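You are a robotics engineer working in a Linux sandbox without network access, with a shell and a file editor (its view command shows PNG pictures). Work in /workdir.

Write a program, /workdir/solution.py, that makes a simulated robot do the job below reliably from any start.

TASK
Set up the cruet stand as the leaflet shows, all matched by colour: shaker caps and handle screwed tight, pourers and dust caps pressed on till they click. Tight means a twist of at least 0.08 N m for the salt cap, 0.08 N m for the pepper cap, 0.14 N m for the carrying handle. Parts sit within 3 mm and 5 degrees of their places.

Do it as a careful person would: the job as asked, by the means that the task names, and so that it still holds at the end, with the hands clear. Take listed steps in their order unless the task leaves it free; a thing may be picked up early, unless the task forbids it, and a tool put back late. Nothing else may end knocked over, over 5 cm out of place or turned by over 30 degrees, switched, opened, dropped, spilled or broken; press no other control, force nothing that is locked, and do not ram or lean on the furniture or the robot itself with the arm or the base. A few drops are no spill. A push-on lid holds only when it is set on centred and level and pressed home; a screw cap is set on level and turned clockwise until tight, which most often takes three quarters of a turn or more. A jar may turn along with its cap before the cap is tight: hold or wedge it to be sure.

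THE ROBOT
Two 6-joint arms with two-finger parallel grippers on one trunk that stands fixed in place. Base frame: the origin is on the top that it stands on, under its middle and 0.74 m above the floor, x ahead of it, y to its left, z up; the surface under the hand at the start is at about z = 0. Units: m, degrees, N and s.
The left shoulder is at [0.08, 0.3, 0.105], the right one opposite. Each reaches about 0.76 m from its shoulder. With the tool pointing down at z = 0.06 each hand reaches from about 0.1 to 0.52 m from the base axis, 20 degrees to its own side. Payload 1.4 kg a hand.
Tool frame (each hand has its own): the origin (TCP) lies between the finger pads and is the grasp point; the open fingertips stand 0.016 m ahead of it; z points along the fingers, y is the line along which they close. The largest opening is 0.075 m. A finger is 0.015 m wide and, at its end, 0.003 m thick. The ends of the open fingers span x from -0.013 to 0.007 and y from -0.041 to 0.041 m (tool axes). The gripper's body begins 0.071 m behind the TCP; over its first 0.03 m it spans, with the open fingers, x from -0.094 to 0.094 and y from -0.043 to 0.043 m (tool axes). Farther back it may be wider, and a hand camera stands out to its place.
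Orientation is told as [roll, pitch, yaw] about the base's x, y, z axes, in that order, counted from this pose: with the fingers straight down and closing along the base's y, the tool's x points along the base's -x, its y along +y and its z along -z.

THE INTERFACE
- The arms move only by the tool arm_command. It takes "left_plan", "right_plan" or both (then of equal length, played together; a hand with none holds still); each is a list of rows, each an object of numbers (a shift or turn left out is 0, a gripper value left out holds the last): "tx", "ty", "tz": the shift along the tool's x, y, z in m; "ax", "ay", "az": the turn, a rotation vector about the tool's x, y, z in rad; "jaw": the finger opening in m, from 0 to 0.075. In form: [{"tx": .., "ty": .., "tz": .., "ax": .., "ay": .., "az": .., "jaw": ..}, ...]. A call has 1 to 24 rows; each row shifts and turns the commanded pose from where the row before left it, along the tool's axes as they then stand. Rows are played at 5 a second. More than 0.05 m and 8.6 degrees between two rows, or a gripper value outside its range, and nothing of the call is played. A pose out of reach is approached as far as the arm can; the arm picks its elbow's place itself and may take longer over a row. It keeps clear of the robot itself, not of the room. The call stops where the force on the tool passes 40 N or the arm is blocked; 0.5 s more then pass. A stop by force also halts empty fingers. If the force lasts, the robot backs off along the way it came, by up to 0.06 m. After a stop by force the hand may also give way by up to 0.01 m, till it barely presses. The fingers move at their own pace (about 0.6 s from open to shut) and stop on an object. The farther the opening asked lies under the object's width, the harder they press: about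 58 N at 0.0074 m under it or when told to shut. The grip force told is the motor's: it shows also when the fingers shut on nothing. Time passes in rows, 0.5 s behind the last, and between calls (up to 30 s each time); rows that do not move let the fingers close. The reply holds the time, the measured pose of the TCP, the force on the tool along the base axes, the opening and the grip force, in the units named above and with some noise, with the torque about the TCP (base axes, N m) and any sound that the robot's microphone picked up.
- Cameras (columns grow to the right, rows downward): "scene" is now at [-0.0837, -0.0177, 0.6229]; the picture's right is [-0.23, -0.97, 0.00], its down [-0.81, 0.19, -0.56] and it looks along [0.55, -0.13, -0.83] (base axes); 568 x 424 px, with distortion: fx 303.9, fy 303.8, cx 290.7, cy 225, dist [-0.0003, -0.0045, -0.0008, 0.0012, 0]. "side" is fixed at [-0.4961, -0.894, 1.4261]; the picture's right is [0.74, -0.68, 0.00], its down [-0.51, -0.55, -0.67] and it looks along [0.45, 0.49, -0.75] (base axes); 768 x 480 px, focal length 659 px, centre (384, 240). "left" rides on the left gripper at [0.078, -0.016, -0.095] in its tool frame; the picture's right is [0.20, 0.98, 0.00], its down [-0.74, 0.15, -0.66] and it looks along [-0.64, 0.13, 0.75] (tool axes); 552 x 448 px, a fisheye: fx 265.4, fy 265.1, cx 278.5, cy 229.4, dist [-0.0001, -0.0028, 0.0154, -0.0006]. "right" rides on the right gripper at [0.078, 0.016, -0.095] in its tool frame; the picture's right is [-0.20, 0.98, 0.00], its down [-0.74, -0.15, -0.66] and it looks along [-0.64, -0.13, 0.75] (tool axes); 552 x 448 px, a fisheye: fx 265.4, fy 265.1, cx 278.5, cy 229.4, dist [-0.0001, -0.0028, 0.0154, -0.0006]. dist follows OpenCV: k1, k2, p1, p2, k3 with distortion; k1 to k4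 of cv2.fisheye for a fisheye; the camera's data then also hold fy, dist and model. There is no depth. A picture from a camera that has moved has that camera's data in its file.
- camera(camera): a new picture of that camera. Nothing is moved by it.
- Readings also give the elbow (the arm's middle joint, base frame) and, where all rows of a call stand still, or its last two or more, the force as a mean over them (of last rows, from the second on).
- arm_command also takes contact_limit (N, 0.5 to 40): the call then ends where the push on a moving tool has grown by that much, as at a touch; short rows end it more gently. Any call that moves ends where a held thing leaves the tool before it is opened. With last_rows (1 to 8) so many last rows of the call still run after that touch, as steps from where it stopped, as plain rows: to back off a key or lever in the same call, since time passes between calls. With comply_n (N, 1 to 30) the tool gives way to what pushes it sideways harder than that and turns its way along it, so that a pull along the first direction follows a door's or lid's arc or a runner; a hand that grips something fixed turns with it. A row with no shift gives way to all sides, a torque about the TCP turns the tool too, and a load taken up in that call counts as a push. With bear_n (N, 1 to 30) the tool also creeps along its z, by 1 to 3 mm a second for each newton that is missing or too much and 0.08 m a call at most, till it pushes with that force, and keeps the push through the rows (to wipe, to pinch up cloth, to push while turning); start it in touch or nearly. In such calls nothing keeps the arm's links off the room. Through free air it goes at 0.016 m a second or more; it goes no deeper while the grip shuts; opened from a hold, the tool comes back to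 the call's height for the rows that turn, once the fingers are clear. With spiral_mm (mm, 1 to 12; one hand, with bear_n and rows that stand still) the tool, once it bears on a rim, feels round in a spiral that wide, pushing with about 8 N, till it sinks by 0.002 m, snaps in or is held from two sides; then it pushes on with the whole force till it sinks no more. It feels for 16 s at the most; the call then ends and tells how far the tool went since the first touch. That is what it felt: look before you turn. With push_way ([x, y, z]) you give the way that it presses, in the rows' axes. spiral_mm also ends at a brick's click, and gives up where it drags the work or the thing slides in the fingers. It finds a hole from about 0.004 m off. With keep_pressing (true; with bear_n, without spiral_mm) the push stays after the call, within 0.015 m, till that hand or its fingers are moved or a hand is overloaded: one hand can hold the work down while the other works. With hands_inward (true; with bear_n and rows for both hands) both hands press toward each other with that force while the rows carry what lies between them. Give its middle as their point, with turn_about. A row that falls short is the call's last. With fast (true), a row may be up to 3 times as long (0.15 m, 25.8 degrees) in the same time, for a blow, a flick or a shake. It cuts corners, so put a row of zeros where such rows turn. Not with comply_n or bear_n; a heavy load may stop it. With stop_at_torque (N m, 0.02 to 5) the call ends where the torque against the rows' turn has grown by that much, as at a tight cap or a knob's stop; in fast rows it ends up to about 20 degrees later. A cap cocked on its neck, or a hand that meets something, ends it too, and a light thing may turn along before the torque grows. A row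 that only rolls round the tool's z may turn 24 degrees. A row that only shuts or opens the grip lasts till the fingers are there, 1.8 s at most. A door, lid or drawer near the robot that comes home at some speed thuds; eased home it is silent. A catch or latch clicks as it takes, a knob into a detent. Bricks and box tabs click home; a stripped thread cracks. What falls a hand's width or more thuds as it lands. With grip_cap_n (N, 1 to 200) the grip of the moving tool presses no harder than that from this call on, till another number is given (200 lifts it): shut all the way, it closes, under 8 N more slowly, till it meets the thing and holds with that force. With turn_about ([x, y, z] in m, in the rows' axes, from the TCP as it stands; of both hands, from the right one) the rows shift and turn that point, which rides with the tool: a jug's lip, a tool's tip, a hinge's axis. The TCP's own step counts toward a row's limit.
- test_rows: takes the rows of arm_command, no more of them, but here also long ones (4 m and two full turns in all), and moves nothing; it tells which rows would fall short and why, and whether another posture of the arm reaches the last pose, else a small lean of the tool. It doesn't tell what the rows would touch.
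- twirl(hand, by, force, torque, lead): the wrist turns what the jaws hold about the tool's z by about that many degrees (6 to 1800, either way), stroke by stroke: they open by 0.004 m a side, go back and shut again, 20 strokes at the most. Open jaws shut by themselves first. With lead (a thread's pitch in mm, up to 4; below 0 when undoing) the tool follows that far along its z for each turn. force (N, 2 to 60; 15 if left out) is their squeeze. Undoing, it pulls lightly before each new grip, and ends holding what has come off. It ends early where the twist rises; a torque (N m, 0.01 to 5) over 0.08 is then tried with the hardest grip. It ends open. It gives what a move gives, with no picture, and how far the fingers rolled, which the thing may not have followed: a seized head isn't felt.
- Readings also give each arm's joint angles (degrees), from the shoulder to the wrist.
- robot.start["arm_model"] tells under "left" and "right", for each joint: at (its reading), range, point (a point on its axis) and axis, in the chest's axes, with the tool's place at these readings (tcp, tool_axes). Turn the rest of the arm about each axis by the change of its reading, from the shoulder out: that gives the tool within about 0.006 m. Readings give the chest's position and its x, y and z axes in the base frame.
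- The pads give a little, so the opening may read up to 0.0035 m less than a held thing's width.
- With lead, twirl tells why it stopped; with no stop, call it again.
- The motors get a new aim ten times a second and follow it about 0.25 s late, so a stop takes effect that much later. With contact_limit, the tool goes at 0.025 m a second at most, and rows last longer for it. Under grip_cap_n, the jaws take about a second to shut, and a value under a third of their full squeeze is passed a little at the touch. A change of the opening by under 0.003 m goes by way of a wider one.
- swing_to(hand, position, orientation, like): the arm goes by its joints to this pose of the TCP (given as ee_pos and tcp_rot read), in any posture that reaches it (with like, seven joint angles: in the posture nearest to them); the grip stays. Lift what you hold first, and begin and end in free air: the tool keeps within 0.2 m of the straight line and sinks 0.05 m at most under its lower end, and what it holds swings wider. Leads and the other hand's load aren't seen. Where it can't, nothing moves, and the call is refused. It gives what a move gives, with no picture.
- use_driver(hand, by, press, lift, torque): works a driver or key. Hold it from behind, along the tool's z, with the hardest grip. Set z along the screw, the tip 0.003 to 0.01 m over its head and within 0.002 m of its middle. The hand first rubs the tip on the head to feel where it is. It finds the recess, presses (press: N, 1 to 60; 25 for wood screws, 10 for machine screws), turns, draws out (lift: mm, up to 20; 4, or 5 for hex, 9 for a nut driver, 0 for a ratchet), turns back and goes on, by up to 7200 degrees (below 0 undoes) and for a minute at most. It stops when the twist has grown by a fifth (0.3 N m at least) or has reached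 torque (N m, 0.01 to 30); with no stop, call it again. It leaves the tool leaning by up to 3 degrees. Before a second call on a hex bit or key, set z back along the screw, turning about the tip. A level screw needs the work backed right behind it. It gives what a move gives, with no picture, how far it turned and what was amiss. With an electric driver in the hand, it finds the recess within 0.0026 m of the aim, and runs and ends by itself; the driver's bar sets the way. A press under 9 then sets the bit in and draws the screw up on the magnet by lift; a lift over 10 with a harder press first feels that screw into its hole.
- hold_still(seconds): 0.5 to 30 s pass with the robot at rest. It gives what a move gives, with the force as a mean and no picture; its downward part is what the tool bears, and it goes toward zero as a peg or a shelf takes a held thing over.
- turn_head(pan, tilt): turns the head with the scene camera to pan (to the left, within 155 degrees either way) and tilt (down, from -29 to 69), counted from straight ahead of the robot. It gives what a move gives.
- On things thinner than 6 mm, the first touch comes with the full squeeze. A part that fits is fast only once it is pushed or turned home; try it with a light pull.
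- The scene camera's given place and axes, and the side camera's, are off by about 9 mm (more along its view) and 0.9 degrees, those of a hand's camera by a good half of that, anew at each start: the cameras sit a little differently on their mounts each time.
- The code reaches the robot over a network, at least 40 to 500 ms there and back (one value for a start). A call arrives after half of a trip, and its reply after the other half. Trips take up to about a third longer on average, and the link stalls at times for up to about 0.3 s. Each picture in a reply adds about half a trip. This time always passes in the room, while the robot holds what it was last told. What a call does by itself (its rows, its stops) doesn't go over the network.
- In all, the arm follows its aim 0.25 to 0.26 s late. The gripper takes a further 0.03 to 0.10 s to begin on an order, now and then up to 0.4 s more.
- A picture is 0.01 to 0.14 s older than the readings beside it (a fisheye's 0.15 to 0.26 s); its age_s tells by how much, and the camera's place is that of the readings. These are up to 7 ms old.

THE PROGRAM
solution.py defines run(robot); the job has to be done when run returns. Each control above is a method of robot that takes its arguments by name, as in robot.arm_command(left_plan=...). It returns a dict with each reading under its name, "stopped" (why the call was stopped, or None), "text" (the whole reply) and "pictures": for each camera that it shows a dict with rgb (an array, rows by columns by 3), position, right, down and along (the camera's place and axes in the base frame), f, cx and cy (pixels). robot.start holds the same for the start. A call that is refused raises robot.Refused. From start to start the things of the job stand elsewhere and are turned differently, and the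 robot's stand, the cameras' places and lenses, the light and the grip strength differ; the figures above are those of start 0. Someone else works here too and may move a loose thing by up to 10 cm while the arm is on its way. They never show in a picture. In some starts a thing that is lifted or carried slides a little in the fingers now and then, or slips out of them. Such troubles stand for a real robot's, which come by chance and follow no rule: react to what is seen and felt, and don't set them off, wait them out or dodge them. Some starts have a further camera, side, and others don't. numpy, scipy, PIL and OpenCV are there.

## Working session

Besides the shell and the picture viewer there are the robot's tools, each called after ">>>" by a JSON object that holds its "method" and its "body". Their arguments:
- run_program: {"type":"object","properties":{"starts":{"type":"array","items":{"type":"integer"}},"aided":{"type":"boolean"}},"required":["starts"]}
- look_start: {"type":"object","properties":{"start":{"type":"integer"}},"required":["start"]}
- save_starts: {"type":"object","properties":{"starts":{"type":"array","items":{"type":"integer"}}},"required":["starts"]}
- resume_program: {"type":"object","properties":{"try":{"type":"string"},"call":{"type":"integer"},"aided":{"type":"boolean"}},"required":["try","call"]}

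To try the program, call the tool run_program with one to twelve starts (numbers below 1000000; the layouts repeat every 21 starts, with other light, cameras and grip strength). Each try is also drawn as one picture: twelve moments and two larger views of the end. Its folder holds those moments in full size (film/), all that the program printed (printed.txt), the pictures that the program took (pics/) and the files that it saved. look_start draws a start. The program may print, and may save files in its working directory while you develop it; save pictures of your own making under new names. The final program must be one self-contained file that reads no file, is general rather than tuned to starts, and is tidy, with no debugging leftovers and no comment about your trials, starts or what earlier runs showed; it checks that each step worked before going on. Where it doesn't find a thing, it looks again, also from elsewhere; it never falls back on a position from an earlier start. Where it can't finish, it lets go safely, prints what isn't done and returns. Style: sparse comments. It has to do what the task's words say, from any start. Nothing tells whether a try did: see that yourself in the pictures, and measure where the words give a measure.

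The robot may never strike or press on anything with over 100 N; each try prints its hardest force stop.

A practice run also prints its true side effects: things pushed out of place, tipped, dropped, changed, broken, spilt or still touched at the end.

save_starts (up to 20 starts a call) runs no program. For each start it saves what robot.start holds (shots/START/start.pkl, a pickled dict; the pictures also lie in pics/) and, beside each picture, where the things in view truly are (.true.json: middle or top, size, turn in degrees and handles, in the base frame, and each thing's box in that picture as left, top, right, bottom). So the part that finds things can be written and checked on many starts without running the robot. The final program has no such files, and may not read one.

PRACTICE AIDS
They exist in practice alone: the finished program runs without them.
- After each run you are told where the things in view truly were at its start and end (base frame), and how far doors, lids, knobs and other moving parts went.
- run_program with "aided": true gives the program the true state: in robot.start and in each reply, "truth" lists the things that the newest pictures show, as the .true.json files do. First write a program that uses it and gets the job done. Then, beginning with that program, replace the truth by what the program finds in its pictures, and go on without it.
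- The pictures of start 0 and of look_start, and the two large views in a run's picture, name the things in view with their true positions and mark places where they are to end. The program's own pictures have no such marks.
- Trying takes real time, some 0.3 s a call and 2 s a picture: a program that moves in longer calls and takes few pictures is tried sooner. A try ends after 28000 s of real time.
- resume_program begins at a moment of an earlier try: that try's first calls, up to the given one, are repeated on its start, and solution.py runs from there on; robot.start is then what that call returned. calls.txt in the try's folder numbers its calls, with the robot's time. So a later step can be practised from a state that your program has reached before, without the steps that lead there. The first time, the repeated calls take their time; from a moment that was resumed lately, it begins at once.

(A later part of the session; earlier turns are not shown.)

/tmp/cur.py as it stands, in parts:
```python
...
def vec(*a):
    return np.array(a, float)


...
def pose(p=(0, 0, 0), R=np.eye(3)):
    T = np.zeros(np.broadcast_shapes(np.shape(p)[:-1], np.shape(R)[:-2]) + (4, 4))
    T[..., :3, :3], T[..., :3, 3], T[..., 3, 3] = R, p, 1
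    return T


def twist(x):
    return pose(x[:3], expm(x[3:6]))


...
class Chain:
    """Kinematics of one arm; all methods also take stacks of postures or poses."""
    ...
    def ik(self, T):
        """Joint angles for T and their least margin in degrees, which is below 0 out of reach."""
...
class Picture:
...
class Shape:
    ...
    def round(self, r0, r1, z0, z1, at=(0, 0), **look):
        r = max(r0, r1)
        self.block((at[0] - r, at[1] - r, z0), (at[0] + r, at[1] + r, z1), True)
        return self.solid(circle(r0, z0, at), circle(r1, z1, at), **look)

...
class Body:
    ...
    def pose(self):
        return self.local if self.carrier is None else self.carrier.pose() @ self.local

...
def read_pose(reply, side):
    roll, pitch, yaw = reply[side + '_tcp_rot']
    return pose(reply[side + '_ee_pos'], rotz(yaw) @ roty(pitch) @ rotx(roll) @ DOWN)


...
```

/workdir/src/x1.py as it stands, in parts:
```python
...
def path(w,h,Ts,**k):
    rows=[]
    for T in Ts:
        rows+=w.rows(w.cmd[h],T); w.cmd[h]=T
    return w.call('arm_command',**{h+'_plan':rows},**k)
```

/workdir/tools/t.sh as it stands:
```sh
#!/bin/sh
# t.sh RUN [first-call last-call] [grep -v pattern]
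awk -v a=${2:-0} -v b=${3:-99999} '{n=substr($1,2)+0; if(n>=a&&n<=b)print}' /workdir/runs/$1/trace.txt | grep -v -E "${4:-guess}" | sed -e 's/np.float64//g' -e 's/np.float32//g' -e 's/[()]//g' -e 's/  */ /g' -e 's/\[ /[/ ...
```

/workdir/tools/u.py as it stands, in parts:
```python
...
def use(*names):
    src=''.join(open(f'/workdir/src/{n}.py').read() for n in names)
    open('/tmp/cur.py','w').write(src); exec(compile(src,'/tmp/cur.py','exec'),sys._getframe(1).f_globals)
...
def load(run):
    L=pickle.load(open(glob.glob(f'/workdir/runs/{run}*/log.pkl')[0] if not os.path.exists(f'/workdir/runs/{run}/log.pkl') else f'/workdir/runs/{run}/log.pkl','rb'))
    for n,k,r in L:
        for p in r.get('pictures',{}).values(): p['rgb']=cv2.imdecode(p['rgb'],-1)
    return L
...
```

```bash
cd /workdir && tools/t.sh 013_start4 149 9999 'guess|sees|hold changed|in 8|reach miss' | cut -c1-130 | head -120
```

```text
[155 248s] entry miss [-1.9 -0.7] tilt 0.5 yaw -0.0 h 9.6 | est [-1.2 -0.7 27.6] t1.2 y0.0 true [-2 -3 29] t0 y90
[164 263s] entry miss [-1.1 -1.4] tilt 0.4 yaw 0.0 h 7.4 | est [-0.6 -1.6 25.4] t1.1 y0.1 true [-1 -4 27] t0 y90
[173 279s] entry miss [-0.4 0.5] tilt 1.1 yaw -0.5 h 8.6 | est [0.1 -0.1 26.6] t2.2 y-0.5 true [-1 -2 28] t1 y89
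[177 286s] down | est [-2.4 -3.3 16.7] t0.5 y-0.1 true [-3 -6 18] t1 y89
[190 307s] entry miss [-2.9 -0.3] tilt 0.6 yaw -0.2 h 7.3 | est [-2.9 -0.1 25.3] t1.4 y-0.2 true [-4 -2 26] t0 y89
[195 314s] entry miss [-0.8 -1.5] tilt 0.6 yaw -0.5 h 15.7 | est [-0.4 -0.5 33.7] t1.8 y-0.5 true [-1 -3 35] t0 y89
[202 326s] entry miss [-0.7 -0.5] tilt 0.5 yaw -0.3 h 15.3 | est [-0.4 0.3 33.3] t2.1 y-0.3 true [-1 -2 34] t1 y89
[206 333s] down | est [-2.8 -2.5 16.6] t1.1 y-0.3 true [-4 -5 18] t1 y89
[210 339s] entry miss [0 -1.3] tilt 0.3 yaw -0.1 h 11.8 | est [0.4 0.1 29.7] t1.9 y-0.1 true [0 -2 31] t0 y90
[219 354s] entry miss [-1.1 1] tilt 1.2 yaw 0.1 h 4.9 | est [-0.9 1.5 22.9] t1.8 y0.1 true [-2 -0 24] t0 y90
[228 370s] entry miss [-0.8 -1.1] tilt 0.4 yaw -0.3 h 6.0 | est [-0.5 -0 24] t1.3 y-0.3 true [-1 -2 25] t0 y89
[237 385s] entry miss [-2.6 -1.8] tilt 1.8 yaw 0.2 h -1.1 | est [-3.1 -1.9 16.8] t1.6 y0.2 true [-4 -4 18] t0 y90
[246 401s] entry miss [-2 -1.7] tilt 2.0 yaw -0.2 h -1.2 | est [-2.6 -1.9 16.8] t1.9 y-0.2 true [-3 -4 18] t0 y89
[250 407s] down | est [-3.1 -4.3 17.6] t1.5 y-1.6 true [-3 -5 18] t1 y89
[260 424s] entry miss [-2 -1.2] tilt 1.7 yaw 0.1 h 0.4 | est [-2 -3.4 18.4] t1.7 y0.1 true [-2 -3 18] t1 y91
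[269 440s] entry miss [0.1 0.5] tilt 1.5 yaw -0.1 h -0.9 | est [-0.1 -1.5 17.1] t1.4 y-0.1 true [0 -2 17] t0 y91
[273 445s] down | est [-0.5 -1.4 6.6] t0.8 y-0.8 true [-1 -1 7] t1 y91
[278 451s] released | est [-0.2 -0.1 -0.8] t0.0 y3.0 true [0 -0 0] t0 y91
[278 451s] DONE | est [-0.2 -0.1 -0.8] t0.0 y3.0 true [0 -0 0] t0 y91
[278 451s] == pepper shaker 
[278 451s] pick right 10 34.0 
[288 468s] width 37.5 38.0 
[307 499s] entry miss [-1 1.6] tilt 2.7 yaw -0.1 h 0.8 | est [-2.4 1 18.8] t2.8 y89.9 true [-2 1 29] t3 y179
[312 507s] entry miss [-1.3 -0.3] tilt 2.1 yaw -0.3 h 12.3 | est [0.8 0.3 30.3] t1.2 y89.7 true [2 0 39] t3 y178
[321 523s] entry miss [0.9 -0.5] tilt 4.8 yaw -0.4 h 16.9 | est [4.8 0.4 34.8] t2.7 y89.7 true [2 1 36] t2 y179
[325 532s] down | est [-2.4 -2.9 17.8] t4.7 y87.9 true [-5 -3 19] t3 y179
[331 542s] entry miss [-2 0.2] tilt 0.8 yaw -0.4 h 11.0 | est [-0.8 0.9 29] t1.3 y89.6 true [-3 1 30] t1 y-179
[340 558s] entry miss [-1.5 -0] tilt 0.4 yaw -0.2 h 10.0 | est [-0.6 0.3 28] t1.7 y89.8 true [-2 0 29] t1 y-178
[345 565s] entry miss [-0.2 0.1] tilt 0.9 yaw -0.1 h 11.6 | est [0.1 0.7 29.6] t2.8 y89.9 true [-1 0 30] t2 y-178
[349 573s] down | est [-1.9 -1.1 17.2] t1.8 y89.9 true [-4 -1 18] t0 y-178
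[355 582s] entry miss [0.1 1] tilt 0.8 yaw -0.1 h 8.3 | est [1.9 1.1 26.2] t1.4 y89.9 true [1 1 27] t1 y-178
[364 598s] entry miss [-2 -1.6] tilt 1.1 yaw -0.2 h 5.3 | est [-1.5 -1.5 23.3] t2.1 y89.8 true [-3 -2 24] t1 y-179
[373 613s] entry miss [-0.2 -0.3] tilt 1.6 yaw 0.2 h 10.2 | est [0.5 -0.2 28.1] t3.4 y90.2 true [-1 0 29] t3 y-178
[377 621s] down | est [-2.6 -2.3 17.4] t2.2 y90.0 true [-5 -3 18] t1 y-178
[390 642s] entry miss [0.3 -0.1] tilt 0.3 yaw -0.4 h 9.1 | est [0.8 -0.9 27.1] t1.9 y89.6 true [-1 -1 28] t1 y-178
[394 649s] down | est [-4.5 -3.2 18.3] t0.7 y89.0 true [-4 -3 18] t1 y-178
[404 666s] entry miss [1.8 2] tilt 4.3 yaw 0.3 h 3.4 | est [-0.2 1.4 21.3] t4.9 y90.3 true [-1 1 22] t4 y-177
[413 682s] entry miss [-3 -1.8] tilt 0.6 yaw 0.1 h 7.9 | est [-2 -1 25.9] t0.9 y90.1 true [-3 -1 27] t1 y-178
[422 697s] entry miss [-1.4 1] tilt 0.9 yaw -0.1 h 8.6 | est [-1.1 1.4 26.6] t2.4 y89.9 true [-3 1 27] t2 y-178
[431 713s] entry miss [0.5 1.2] tilt 0.4 yaw -0.3 h 10.4 | est [1.3 1.6 28.3] t2.3 y89.7 true [0 1 29] t2 y-178
[435 720s] down | est [-7.7 0.2 18.3] t0.9 y89.8 true [-7 0 18] t1 y-178
[445 737s] entry miss [-5.2 -0] tilt 0.4 yaw 0.5 h 5.9 | est [-5.6 0.2 23.9] t1.5 y90.5 true [-5 0 24] t1 y-178
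[454 752s] entry miss [-3.6 -0.4] tilt 1.6 yaw -0.4 h 3.6 | est [-4.9 -0 21.6] t2.0 y89.6 true [-5 0 22] t1 y-179
[463 768s] entry miss [2.9 2.3] tilt 0.6 yaw 0.0 h 10.9 | est [2.7 2.5 28.9] t2.6 y90.0 true [2 2 29] t2 y-178
[472 783s] entry miss [-5.2 0.6] tilt 0.3 yaw -0.2 h 7.0 | est [-5.1 0.8 25.1] t1.2 y89.8 true [-7 1 26] t1 y-179
[478 793s] entry miss [0.5 0.8] tilt 0.4 yaw -0.1 h 10.9 | est [0.6 1.1 28.9] t2.2 y89.9 true [-1 1 30] t2 y-178
[482 800s] down | est [-6 -0.9 16.5] t1.4 y89.6 true [-9 -1 18] t1 y-178
[494 820s] entry miss [-0 -0.7] tilt 0.1 yaw -0.4 h 11.2 | est [1.5 -1 29.1] t2.2 y89.6 true [-1 -1 30] t2 y-178
[498 827s] down | est [-7.1 -2.5 16.8] t0.5 y89.5 true [-9 -2 18] t1 y-178
[508 844s] entry miss [-0.4 0.3] tilt 0.5 yaw -0.2 h 10.3 | est [0.4 -0.1 28.3] t1.9 y89.8 true [-1 0 29] t1 y-178
[512 852s] down | est [-11.1 -1 18.2] t0.3 y90.4 true [-11 -1 18] t0 y-178
[516 857s] entry miss [2.7 0.7] tilt 1.6 yaw -0.0 h 9.2 | est [1.9 1 27.2] t3.2 y90.0 true [1 1 28] t2 y-178
[525 872s] entry miss [1 1.2] tilt 0.4 yaw -0.0 h 9.3 | est [1.3 1.4 27.3] t2.0 y90.0 true [-1 1 28] t1 y-178
[532 884s] entry miss [-0 0.3] tilt 0.4 yaw -0.2 h 11.2 | est [0.4 1.1 29.2] t1.7 y89.8 true [-2 1 30] t1 y-178
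[536 891s] down | est [-10.9 -0.9 18.5] t1.3 y91.0 true [-10 -1 18] t1 y-178
[537 895s] TROUBLE the pepper shaker does not go in 
[550 918s] == pepper shaker 
[550 918s] pick right 0 34.0 
[562 936s] width 37.5 38.0 
[582 969s] entry miss [0.2 0.2] tilt 0.2 yaw -0.5 h 11.0 | est [1.2 0.6 29] t1.9 y89.5 true [1 0 28] t1 y-180
[586 976s] down | est [-8.2 -2 17.5] t1.0 y89.6 true [-9 -3 18] t0 y-180
[592 986s] entry miss [-0.4 0.4] tilt 0.6 yaw -0.2 h 10.2 | est [0.1 0.9 28.2] t2.3 y89.8 true [0 0 28] t1 y-180
[596 993s] down | est [-9 -1 17.7] t1.6 y90.0 true [-9 -1 18] t0 y-180
[606 1011s] entry miss [0.9 -0.1] tilt 0.2 yaw -0.5 h 11.3 | est [2.2 -0 29.2] t2.1 y89.6 true [2 0 29] t1 y-180
[615 1026s] entry miss [0.6 0.6] tilt 0.3 yaw -0.2 h 10.2 | est [1.6 0.6 28.2] t2.2 y89.9 true [2 0 28] t1 y-180
[619 1034s] down | est [-6.6 -3.4 17.5] t1.4 y89.7 true [-7 -4 18] t1 y-180
[630 1051s] entry miss [-1.4 -1.1] tilt 0.6 yaw -0.2 h 11.8 | est [0.2 -0.3 29.8] t1.6 y89.8 true [0 -1 29] t0 y-180
[633 1054s] entry miss [-0.9 -0.1] tilt 0.1 yaw -0.2 h 10.2 | est [0.5 0.2 28.2] t1.8 y89.8 true [1 0 27] t1 y-180
[637 1062s] down | est [-10.4 -3.1 18.7] t1.4 y89.7 true [-10 -4 18] t0 y-180
[647 1079s] entry miss [-2.9 1.9] tilt 6.4 yaw 0.9 h 5.6 | est [-6.5 1.2 23.3] t7.4 y90.9 true [1 2 27] t1 y-179
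[652 1086s] entry miss [-2.7 0.6] tilt 3.7 yaw 0.0 h 5.3 | est [-4.7 0.3 23.2] t4.7 y90.0 true [9 1 31] t5 y-180
[659 1098s] entry miss [-2.3 0.9] tilt 3.1 yaw 0.5 h 4.5 | est [-3.9 0.7 22.5] t3.9 y90.5 true [15 2 33] t8 y-180
[668 1114s] entry miss [-2.2 0.7] tilt 0.6 yaw 0.0 h 4.4 | est [-2.2 0.6 22.4] t1.4 y90.1 true [19 2 38] t10 y-180
[672 1122s] TEXT right hand out of reach, approached as far as the arm can: row 1 row 1: joint 4 at its end 1 is at the shoul 
[673 1123s] TEXT right hand out of reach, approached as far as the arm can: row 1 row 1: joint 4 at its end 1 is at the shoul 
[674 1124s] TEXT right hand out of reach, approached as far as the arm can: row 1 row 1: joint 4 at its end 1 is at the shoul 
[675 1124s] TEXT right hand out of reach, approached as far as the arm can: row 1 row 1: joint 4 at its end 1 is at the shoul 
[677 1124s] entry miss [-12.3 -9.1] tilt 5.7 yaw 0.1 h 15.4 | est [-8.1 -7.8 33.4] t3.1 y90.1 true [8 -7 52] t11 y-180
[678 1126s] TEXT right hand out of reach, approached as far as the arm can: row 1 row 1: joint 4 at its end 1 is at the shoul 
[682 1134s] down | est [-11.4 -11.9 50.7] t7.0 y89.5 true [-2 -14 73] t5 y179
[689 1146s] entry miss [-6.4 0.8] tilt 9.7 yaw 1.0 h 40.4 | est [-11.3 -0.2 57] t16.9 y90.8 true [8 -3 92] t4 y-180
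[689 1146s] TROUBLE the right hand cannot reach there 
[695 1158s] TEXT right hand out of reach, approached as far as the arm can: row 3 row 3: joint 4 at its end 1 is at the shoul 
[697 1161s] TEXT right hand out of reach, approached as far as the arm can: row 1 row 1: joint 4 at its end 1 is at the shoul 
[699 1167s] TEXT right hand out of reach, approached as far as the arm can: row 1 row 1: joint 4 at its end 1 is at the shoul 
[700 1167s] == pepper shaker 
[700 1167s] pick right -110 30.0 
[701 1172s] TEXT right hand out of reach, approached as far as the arm can: row 1 row 1: joint 4 at its end 1 is at the shoul 
[705 1177s] TEXT right hand out of reach, approached as far as the arm can: row 6 row 6: joint 4 at its end 1 is at the shoul 
[707 1178s] TEXT right hand out of reach, approached as far as the arm can: row 1 row 1: joint 4 at its end 1 is at the shoul 
[711 1190s] TROUBLE the pepper shaker is not seen where it should be 
[716 1199s] TEXT right hand out of reach, approached as far as the arm can: row 2 row 2: joint 4 at its end 1 is at the shoul 
[717 1199s] == pepper shaker 
[717 1199s] pick right -125 30.0 
[718 1204s] TEXT right hand out of reach, approached as far as the arm can: row 1 row 1: joint 4 at its end 1 is at the shoul 
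[721 1207s] TEXT right hand out of reach, approached as far as the arm can: row 3 row 3: joint 4 at its end 1 is at the shoul 
[724 1215s] TROUBLE the pepper shaker is not seen where it should be 
[726 1219s] TROUBLE the right hand cannot reach there 
[727 1220s] TEXT right hand out of reach, approached as far as the arm can: row 2 row 2: joint 4 at its end 1 is at the shoul 
[728 1221s] TEXT right hand out of reach, approached as far as the arm can: row 2 row 2: joint 4 at its end 1 is at the shoul 
[729 1221s] == pepper shaker 
[729 1221s] pick right -110 30.0 
[730 1226s] TEXT right hand out of reach, approached as far as the arm can: row 2 row 2: the arm can't take that pose from thi 
[734 1228s] TEXT right hand out of reach, approached as far as the arm can: row 1 row 1: the arm can't take that pose from thi 
[737 1233s] TEXT right hand out of reach, approached as far as the arm can: row 7 row 7: joint 2 at its end 1 is at the shoul 
[738 1236s] TEXT right hand out of reach, approached as far as the arm can: row 12 row 12: joint 4 at its end 1 is at the sho 
[741 1241s] TEXT right hand out of reach, approached as far as the arm can: row 2 row 2: joint 6 at its end 1 is at the shoul 
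[744 1252s] TROUBLE the pepper shaker is not seen where it should be 
[748 1259s] TEXT right hand out of reach, approached as far as the arm can: row 3 row 3: joint 4 at its end 1 is at the shoul 
[749 1259s] TEXT right hand out of reach, approached as far as the arm can: row 1 row 1: joint 4 at its end 1 is at the shoul 
[750 1259s] == pepper shaker 
[750 1259s] pick right -125 30.0 
[751 1265s] TEXT right hand out of reach, approached as far as the arm can: row 4 row 4: joint 4 at its end 1 is at the shoul 
[754 1272s] TEXT right hand out of reach, approached as far as the arm can: row 10 row 10: joint 4 at its end 1 is at the sho 
[758 1282s] TEXT right hand out of reach, approached as far as the arm can: row 8 row 8: the arm would meet the robot's body; 
[761 1293s] POOR VIEW 0 0.40 
[761 1293s] TROUBLE the pepper shaker is not seen where it should be 
[764 1299s] TEXT right hand out of reach, approached as far as the arm can: row 5 row 5: joint 4 at its end 1 is at the shoul 
[765 1300s] TEXT right hand out of reach, approached as far as the arm can: row 1 row 1: joint 4 at its end 1 is at the shoul 
```

```bash
cd /workdir && tools/t.sh 013_start4 575 640 'guess|sees|hold changed' | cut -c1-130; cd tools; cat > jq.py <<'E'
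"""jq.py RUN side a b: joint readings (own convention) per call"""
from u import *
use('geo','vision','parts','belief','arm')
L=load(sys.argv[1]); side=sys.argv[2]; st=L[0][2]
ch=Chain(st['arm_model'][side],pose(st['chest position'],np.array(st['chest axes']).T)); prev=None
for i in range(int(sys.argv[3]),int(sys.argv[4])):
    n,k,r=L[i]
    if side+'_ee_pos' not in r: continue
    T=read_pose(r,side); q=np.degrees(ch.ik(T)[0])
    print(i,n[:5],len(k.get(side+'_plan',[])),q if prev is None else q-prev,(T[:3,3]*1000).round(1),r[side+'_wrist_force']); prev=q
E
python3 jq.py 013_start4 right 577 600; python3 - <<'E'
from u import *
L=load('013_start4')
print([l for l in L[672][2]['text'].split('\n') if 'reach' in l])
print([l for l in L[758][2]['text'].split('\n') if 'reach' in l])
print([k for k in L[672][2] if 'left' not in k])
E
```

```text
[582 969s] entry miss [0.2 0.2] tilt 0.2 yaw -0.5 h 11.0 | est [1.2 0.6 29] t1.9 y89.5 true [1 0 28] t1 y-180
[583 974s] in 8 | est [-8.1 -1.6 18.3] t0.3 y89.5 true [-8 -2 18] t1 y-180
[586 976s] down | est [-8.2 -2 17.5] t1.0 y89.6 true [-9 -3 18] t0 y-180
[592 986s] entry miss [-0.4 0.4] tilt 0.6 yaw -0.2 h 10.2 | est [0.1 0.9 28.2] t2.3 y89.8 true [0 0 28] t1 y-180
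[593 990s] in 8 | est [-9.3 -0.5 18.3] t0.6 y89.9 true [-9 -1 18] t1 y-180
[596 993s] down | est [-9 -1 17.7] t1.6 y90.0 true [-9 -1 18] t0 y-180
[606 1011s] entry miss [0.9 -0.1] tilt 0.2 yaw -0.5 h 11.3 | est [2.2 -0 29.2] t2.1 y89.6 true [2 0 29] t1 y-180
[615 1026s] entry miss [0.6 0.6] tilt 0.3 yaw -0.2 h 10.2 | est [1.6 0.6 28.2] t2.2 y89.9 true [2 0 28] t1 y-180
[616 1031s] in 8 | est [-6.7 -2.8 18.5] t0.5 y89.8 true [-6 -3 18] t1 y-180
[619 1034s] down | est [-6.6 -3.4 17.5] t1.4 y89.7 true [-7 -4 18] t1 y-180
[630 1051s] entry miss [-1.4 -1.1] tilt 0.6 yaw -0.2 h 11.8 | est [0.2 -0.3 29.8] t1.6 y89.8 true [0 -1 29] t0 y-180
[633 1054s] entry miss [-0.9 -0.1] tilt 0.1 yaw -0.2 h 10.2 | est [0.5 0.2 28.2] t1.8 y89.8 true [1 0 27] t1 y-180
[634 1058s] in 8 | est [-9.1 -2.8 18.5] t0.2 y89.7 true [-9 -3 18] t1 y-180
[637 1062s] down | est [-10.4 -3.1 18.7] t1.4 y89.7 true [-10 -4 18] t0 y-180
577 arm_c 7 [35.77 17.38 78.07 82.75  1.44 33.55] [308.6 -96.   91.1] [7.5, 3.7, 1.1]
578 arm_c 7 [-0.4   0.69 -2.1   0.49  0.24 -0.12] [316.5 -94.1  95.8] [0.3, -1.6, 2.1]
579 arm_c 7 [ 0.41 -0.82  1.99 -0.14 -0.07  0.43] [308.1 -96.7  92.3] [6.9, 3.3, 1.0]
580 arm_c 7 [-0.44  1.05 -2.31  0.09  0.04 -0.37] [317.9 -93.2  95.8] [-0.4, -2.2, 1.9]
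583 arm_c 12 [ 0.6   0.31  2.24 -0.56 -0.1   0.65] [309.  -94.5  85.2] [0.0, 0.0, 5.5]
584 arm_c 12 [ 0.04 -1.63  2.07 -1.96  0.06 -0.09] [308.2 -95.1  84.8] [0.7, -0.6, 12.8]
587 arm_c 7 [ 0.65 -1.68 -0.81  3.65  0.09  0.67] [297.  -98.7  98.4] [0.2, -1.6, -4.5]
588 arm_c 7 [-0.73  2.64 -3.19 -1.59  0.42 -1.09] [317.2 -91.3  96.2] [0.8, -0.7, 2.3]
589 arm_c 7 [ 0.43 -0.82  1.99  0.53 -0.15  0.48] [306.3 -95.3  93. ] [6.0, 3.3, 0.3]
590 arm_c 7 [-0.42  0.42 -1.23 -1.06  0.26 -0.48] [316.4 -92.2  95.1] [0.8, -1.3, 2.7]
593 arm_c 12 [ 0.59  0.07  2.32 -0.68 -0.15  0.55] [307.6 -93.5  85.3] [-2.7, -2.3, 4.6]
594 arm_c 12 [-0.18 -1.1   1.46 -1.44  0.01 -0.02] [307.9 -94.6  84.7] [1.4, 0.6, 14.2]
597 arm_c 7 [ 0.36 -1.37 -0.84  3.53 -0.02  0.6 ] [298.  -98.9  96.7] [1.8, -0.4, -4.5]
598 arm_c 7 [-1.53  2.85 -3.57 -0.83 -0.51 -1.77] [318.3 -94.3  95.6] [1.7, -0.3, 2.6]
599 arm_c 7 [ 0.39 -1.01  2.1  -0.49 -0.    0.41] [310.9 -96.5  92.5] [7.8, 2.9, 1.7]
['right hand out of reach, approached as far as the arm can: row 1 (row 1: joint 4 at its end (1 is at the shoulder); short by 0.006 m and 1.0 degrees)']
["right hand out of reach, approached as far as the arm can: row 8 (row 8: the arm would meet the robot's body; short by 0.01 m and 7.0 degrees)"]
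['stopped', 'text', 'time_s', 'right_ee_pos', 'right_tcp_rot', 'right_wrist_force', 'right_torque', 'right_width', 'right_gripper_force', 'right_joint angles', 'right_elbow', 'right hand out of reach, approached as far as the arm can', "right joints allow a turn about the tool's z of", 'chest position', 'chest axes', 'head pan, tilt', 'truth', 'pictures']
```

```bash
cd /workdir/tools && cat > drift.py <<'E'
"""drift.py RUN side a b step: commanded minus measured joints"""
from u import *
use('geo','vision','parts','belief','arm')
L=load(sys.argv[1]); side=sys.argv[2]; st=L[0][2]
ch=Chain(st['arm_model'][side],pose(st['chest position'],np.array(st['chest axes']).T)); aim=None; acc=[]
for i,(n,k,r) in enumerate(L):
    if n=='swing_to' and k['hand']==side: aim=read_pose({'_ee_pos':k['position'],'_tcp_rot':k['orientation']},''); print(i,'anchor')
    for row in k.get(side+'_plan',[]): aim=aim@twist(vec(*[row.get(a,0) for a in('tx','ty','tz','ax','ay','az')]))
    if side+'_plan' in k and int(sys.argv[3])<=i<int(sys.argv[4]):
        acc.append(np.degrees(ch.ik(aim)[0]-ch.ik(read_pose(r,side))[0]))
        if len(acc)==int(sys.argv[5]): print(i,np.mean(acc,0).round(1),len(k[side+'_plan']),r[side+'_wrist_force'][2],r[side+'_width']); acc=[]
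E
python3 drift.py 013_start4 right 0 670 16;
```

```text
5 anchor
49 [-0.1  0.3  0.4 -0.3 -0.3 -0.2] 5 -5.3 0.0377
73 [ 0.1 -0.1 -0.  -1.   0.6  0.1] 7 -4.9 0.0377
97 [ 0.2  0.2  0.  -1.   0.5  0.3] 7 2.9 0.0377
123 [ 0.3  0.2 -0.1 -0.9  0.6  0.2] 7 -2.4 0.0377
149 [ 0.2  0.3  0.  -0.7  0.6  0.1] 7 -4.4 0.0377
169 [ 0.2 -0.1 -0.2 -0.9  0.5  0.2] 7 2.4 0.0377
193 [ 0.2  0.2 -0.4 -0.8  0.5  0.1] 7 0.3 0.0377
217 [ 0.2  0.2 -0.2 -0.9  0.6  0.1] 7 1.7 0.0377
239 [ 0.1  0.1 -0.8 -0.8  0.7  0.1] 7 1.4 0.0377
261 [ 0.1  0.3 -0.9 -0.8  0.5  0.1] 7 2.1 0.0377
288 [ 0.2  0.3 -0.3 -0.6  0.2  0.2] 1 2.8 0.0375
315 [ 0.2  0.3 -0.4 -1.3  0.5  0.2] 7 -0.6 0.0375
337 [ 0.1  0.3 -0.3 -1.1  0.5  0.1] 7 0.5 0.0375
361 [ 0.   0.5 -0.5 -1.   0.5  0.1] 7 0.9 0.0375
385 [-0.1  0.6 -0.8 -0.9  0.4  0. ] 7 1.5 0.0375
407 [-0.1  0.7 -0.9 -0.7  0.5 -0. ] 7 1.5 0.0375
427 [-0.2  0.6 -1.  -0.8  0.5 -0.2] 7 1.9 0.0375
449 [-0.4  1.  -1.3 -0.5  0.5 -0.4] 7 1.6 0.0375
469 [-0.5  1.  -1.4 -0.3  0.4 -0.5] 7 1.8 0.0375
495 [-0.6  1.4 -1.6 -0.3  0.2 -0.6] 12 2.2 0.0375
519 [-0.7  1.6 -1.5 -0.4  0.2 -0.7] 7 2.1 0.0375
542 [-0.5  1.8 -1.7 -0.3  0.2 -0.5] 1 0.4 0.0515
577 [ 0.1  2.2 -2.3  0.3  0.4 -0.1] 7 1.1 0.0375
601 [-0.4  2.4 -2.5  0.4  0.3 -0.5] 7 0.4 0.0375
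625 [-0.3  2.3 -2.8  0.7  0.5 -0.3] 7 0.0 0.0375
649 [-0.4  2.4 -2.8  0.7  0.3 -0.4] 7 0.4 0.0375
```

```bash
cd /workdir/tools && cat > col.py <<'E'
from u import *
use('geo','vision')
D=[]
for run in sorted(glob.glob('/workdir/runs/01[0-9]_*')):
    L=load(os.path.basename(run)); seen=0
    for i,(n,k,r) in enumerate(L[:60]):
        if n!='camera' or 'overlay' not in r: continue
        p=Picture(r['pictures'][k['camera']]); lr,lg,lb=cv2.split(np.log(p.rgb+8)); F=np.dstack([1.5*lg-lr-.5*lb,lb-lr,np.maximum(np.maximum(lr,lg),lb)])
        F[...,2]-=np.percentile(F[::4,::4,2],80); ref=np.median(F[::4,::4][F[::4,::4,2]>-.4],0)
        for name,uv,sup,fil,share in r['overlay']:
            if share<.9 or sup<.35 or name=='board': continue
            m=np.zeros(F.shape[:2],np.uint8); cv2.fillConvexPoly(m,cv2.convexHull(uv).astype(np.int32),1); e=cv2.erode(m,np.ones((3,3)))
            if e.sum()>10: D.append((run[-10:],k['camera'],name,*np.median(F[e>0],0),*ref[:2]))
pickle.dump(D,open('/tmp/col.pkl','wb'))
for run in sorted({d[0] for d in D}):
  for cam in('scene','left','right'):
    s=''
    for name in('salt shaker','salt cap','pepper shaker','pepper cap','base'):
        a=np.array([d[3:] for d in D if d[:3]==(run,cam,name)])
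        s+=' | '+('%5.2f..%5.2f L%5.2f'%(a[:,1].min(),a[:,1].max(),a[:,2].mean()) if len(a) else ' '*19)
    a=np.array([d[3:] for d in D if d[:2]==(run,cam)])
    if len(a): print(run,cam[0],'wood %.2f %.2f'%tuple(a[:,3:].mean(0)),s)
E
python3 col.py
```

```text
010_start0 s wood -0.01 -0.83  |                     |                     |                     |                     |                    
010_start0 l wood -0.02 -0.74  | -0.25..-0.04 L-1.14 |                     |                     |                     |                    
010_start0 r wood -0.02 -0.71  |                     |                     |                     |                     |                    
011_start0 s wood -0.01 -0.83  |  0.14.. 0.14 L-0.62 |  0.52.. 0.52 L-0.19 | -0.67..-0.67 L-1.05 | -0.22..-0.22 L-1.02 | -0.21..-0.21 L-0.01
011_start0 l wood -0.02 -0.79  | -0.29.. 0.23 L-1.22 | -0.09.. 0.39 L-1.13 | -0.75..-0.75 L-1.08 | -0.74..-0.70 L-1.42 | -0.26..-0.26 L-0.07
011_start0 r wood -0.03 -0.72  | -0.04..-0.04 L-0.69 |  0.07.. 0.09 L-1.36 |                     | -0.41..-0.33 L-0.99 | -0.23..-0.23 L-0.10
011_start1 s wood -0.04 -0.74  |  0.15.. 0.15 L-0.60 |  0.50.. 0.50 L-0.18 | -0.65..-0.65 L-0.94 | -0.29..-0.29 L-0.92 | -0.22..-0.22 L 0.03
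011_start1 l wood -0.02 -0.72  | -0.09.. 0.07 L-1.09 |  0.01.. 0.51 L-0.81 | -0.68..-0.60 L-1.13 |                     | -0.21..-0.21 L-0.06
011_start1 r wood -0.02 -0.63  |                     |  0.17.. 0.23 L-1.14 | -0.75..-0.62 L-1.18 | -0.30..-0.30 L-0.90 |                    
012_start0 s wood -0.01 -0.83  |  0.18.. 0.18 L-0.64 |  0.51.. 0.51 L-0.20 | -0.67..-0.67 L-1.06 | -0.23..-0.23 L-1.01 | -0.21..-0.21 L-0.01
012_start0 l wood -0.02 -0.78  | -0.29.. 0.26 L-1.20 | -0.28.. 0.39 L-1.12 | -0.75..-0.75 L-1.07 | -0.74..-0.68 L-1.44 | -0.26..-0.26 L-0.07
012_start0 r wood -0.03 -0.73  | -0.05..-0.05 L-0.69 |  0.04.. 0.10 L-1.37 | -0.68..-0.68 L-1.00 | -0.43..-0.32 L-1.02 | -0.23..-0.23 L-0.10
012_start1 s wood -0.04 -0.74  |  0.19.. 0.19 L-0.61 |  0.52.. 0.52 L-0.19 | -0.66..-0.66 L-0.93 | -0.28..-0.28 L-0.92 | -0.21..-0.21 L 0.03
012_start1 l wood -0.02 -0.71  | -0.10.. 0.06 L-1.09 |  0.04.. 0.50 L-0.81 | -0.68..-0.66 L-1.09 |                     | -0.21..-0.21 L-0.06
012_start1 r wood -0.02 -0.64  |                     |  0.20.. 0.21 L-1.14 | -0.76..-0.62 L-1.19 | -0.31..-0.31 L-0.90 |                    
013_start3 s wood -0.03 -0.74  | -0.04.. 0.25 L-0.89 |  0.53.. 0.64 L-0.20 | -0.61..-0.60 L-1.02 | -0.14..-0.13 L-1.02 | -0.18..-0.17 L-0.01
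013_start3 l wood -0.04 -0.70  | -0.30.. 0.11 L-1.19 |  0.55.. 0.66 L-0.24 | -0.69..-0.60 L-0.98 | -0.64..-0.64 L-1.09 | -0.23..-0.22 L-0.02
013_start3 r wood -0.03 -0.71  |                     |  0.41.. 0.41 L-0.51 | -0.70..-0.63 L-1.00 | -0.23..-0.23 L-0.90 |                    
013_start4 s wood -0.02 -0.94  | -0.04.. 0.19 L-0.98 |  0.38.. 0.39 L-0.29 | -0.77..-0.75 L-1.00 | -0.79..-0.45 L-1.48 | -0.31..-0.30 L-0.03
013_start4 l wood -0.02 -0.76  |  0.12.. 0.12 L-1.04 |                     |                     |                     |                    
013_start4 r wood -0.01 -0.78  | -0.10.. 0.08 L-1.11 |  0.39.. 0.54 L-0.37 | -0.82..-0.69 L-0.94 |                     | -0.30..-0.27 L 0.02
013_start6 s wood -0.04 -0.80  | -0.26.. 0.22 L-0.93 |  0.44.. 0.50 L-0.27 | -0.71..-0.64 L-1.01 | -0.28..-0.24 L-0.93 | -0.27..-0.26 L-0.01
013_start6 l wood -0.02 -0.74  | -0.22..-0.19 L-1.48 |                     | -0.71..-0.67 L-1.03 | -0.71..-0.55 L-1.18 | -0.27..-0.25 L-0.03
013_start6 r wood -0.03 -0.77  | -0.26..-0.22 L-1.41 |  0.38.. 0.50 L-0.33 | -0.76..-0.72 L-1.01 | -0.29..-0.29 L-0.76 |                    
```

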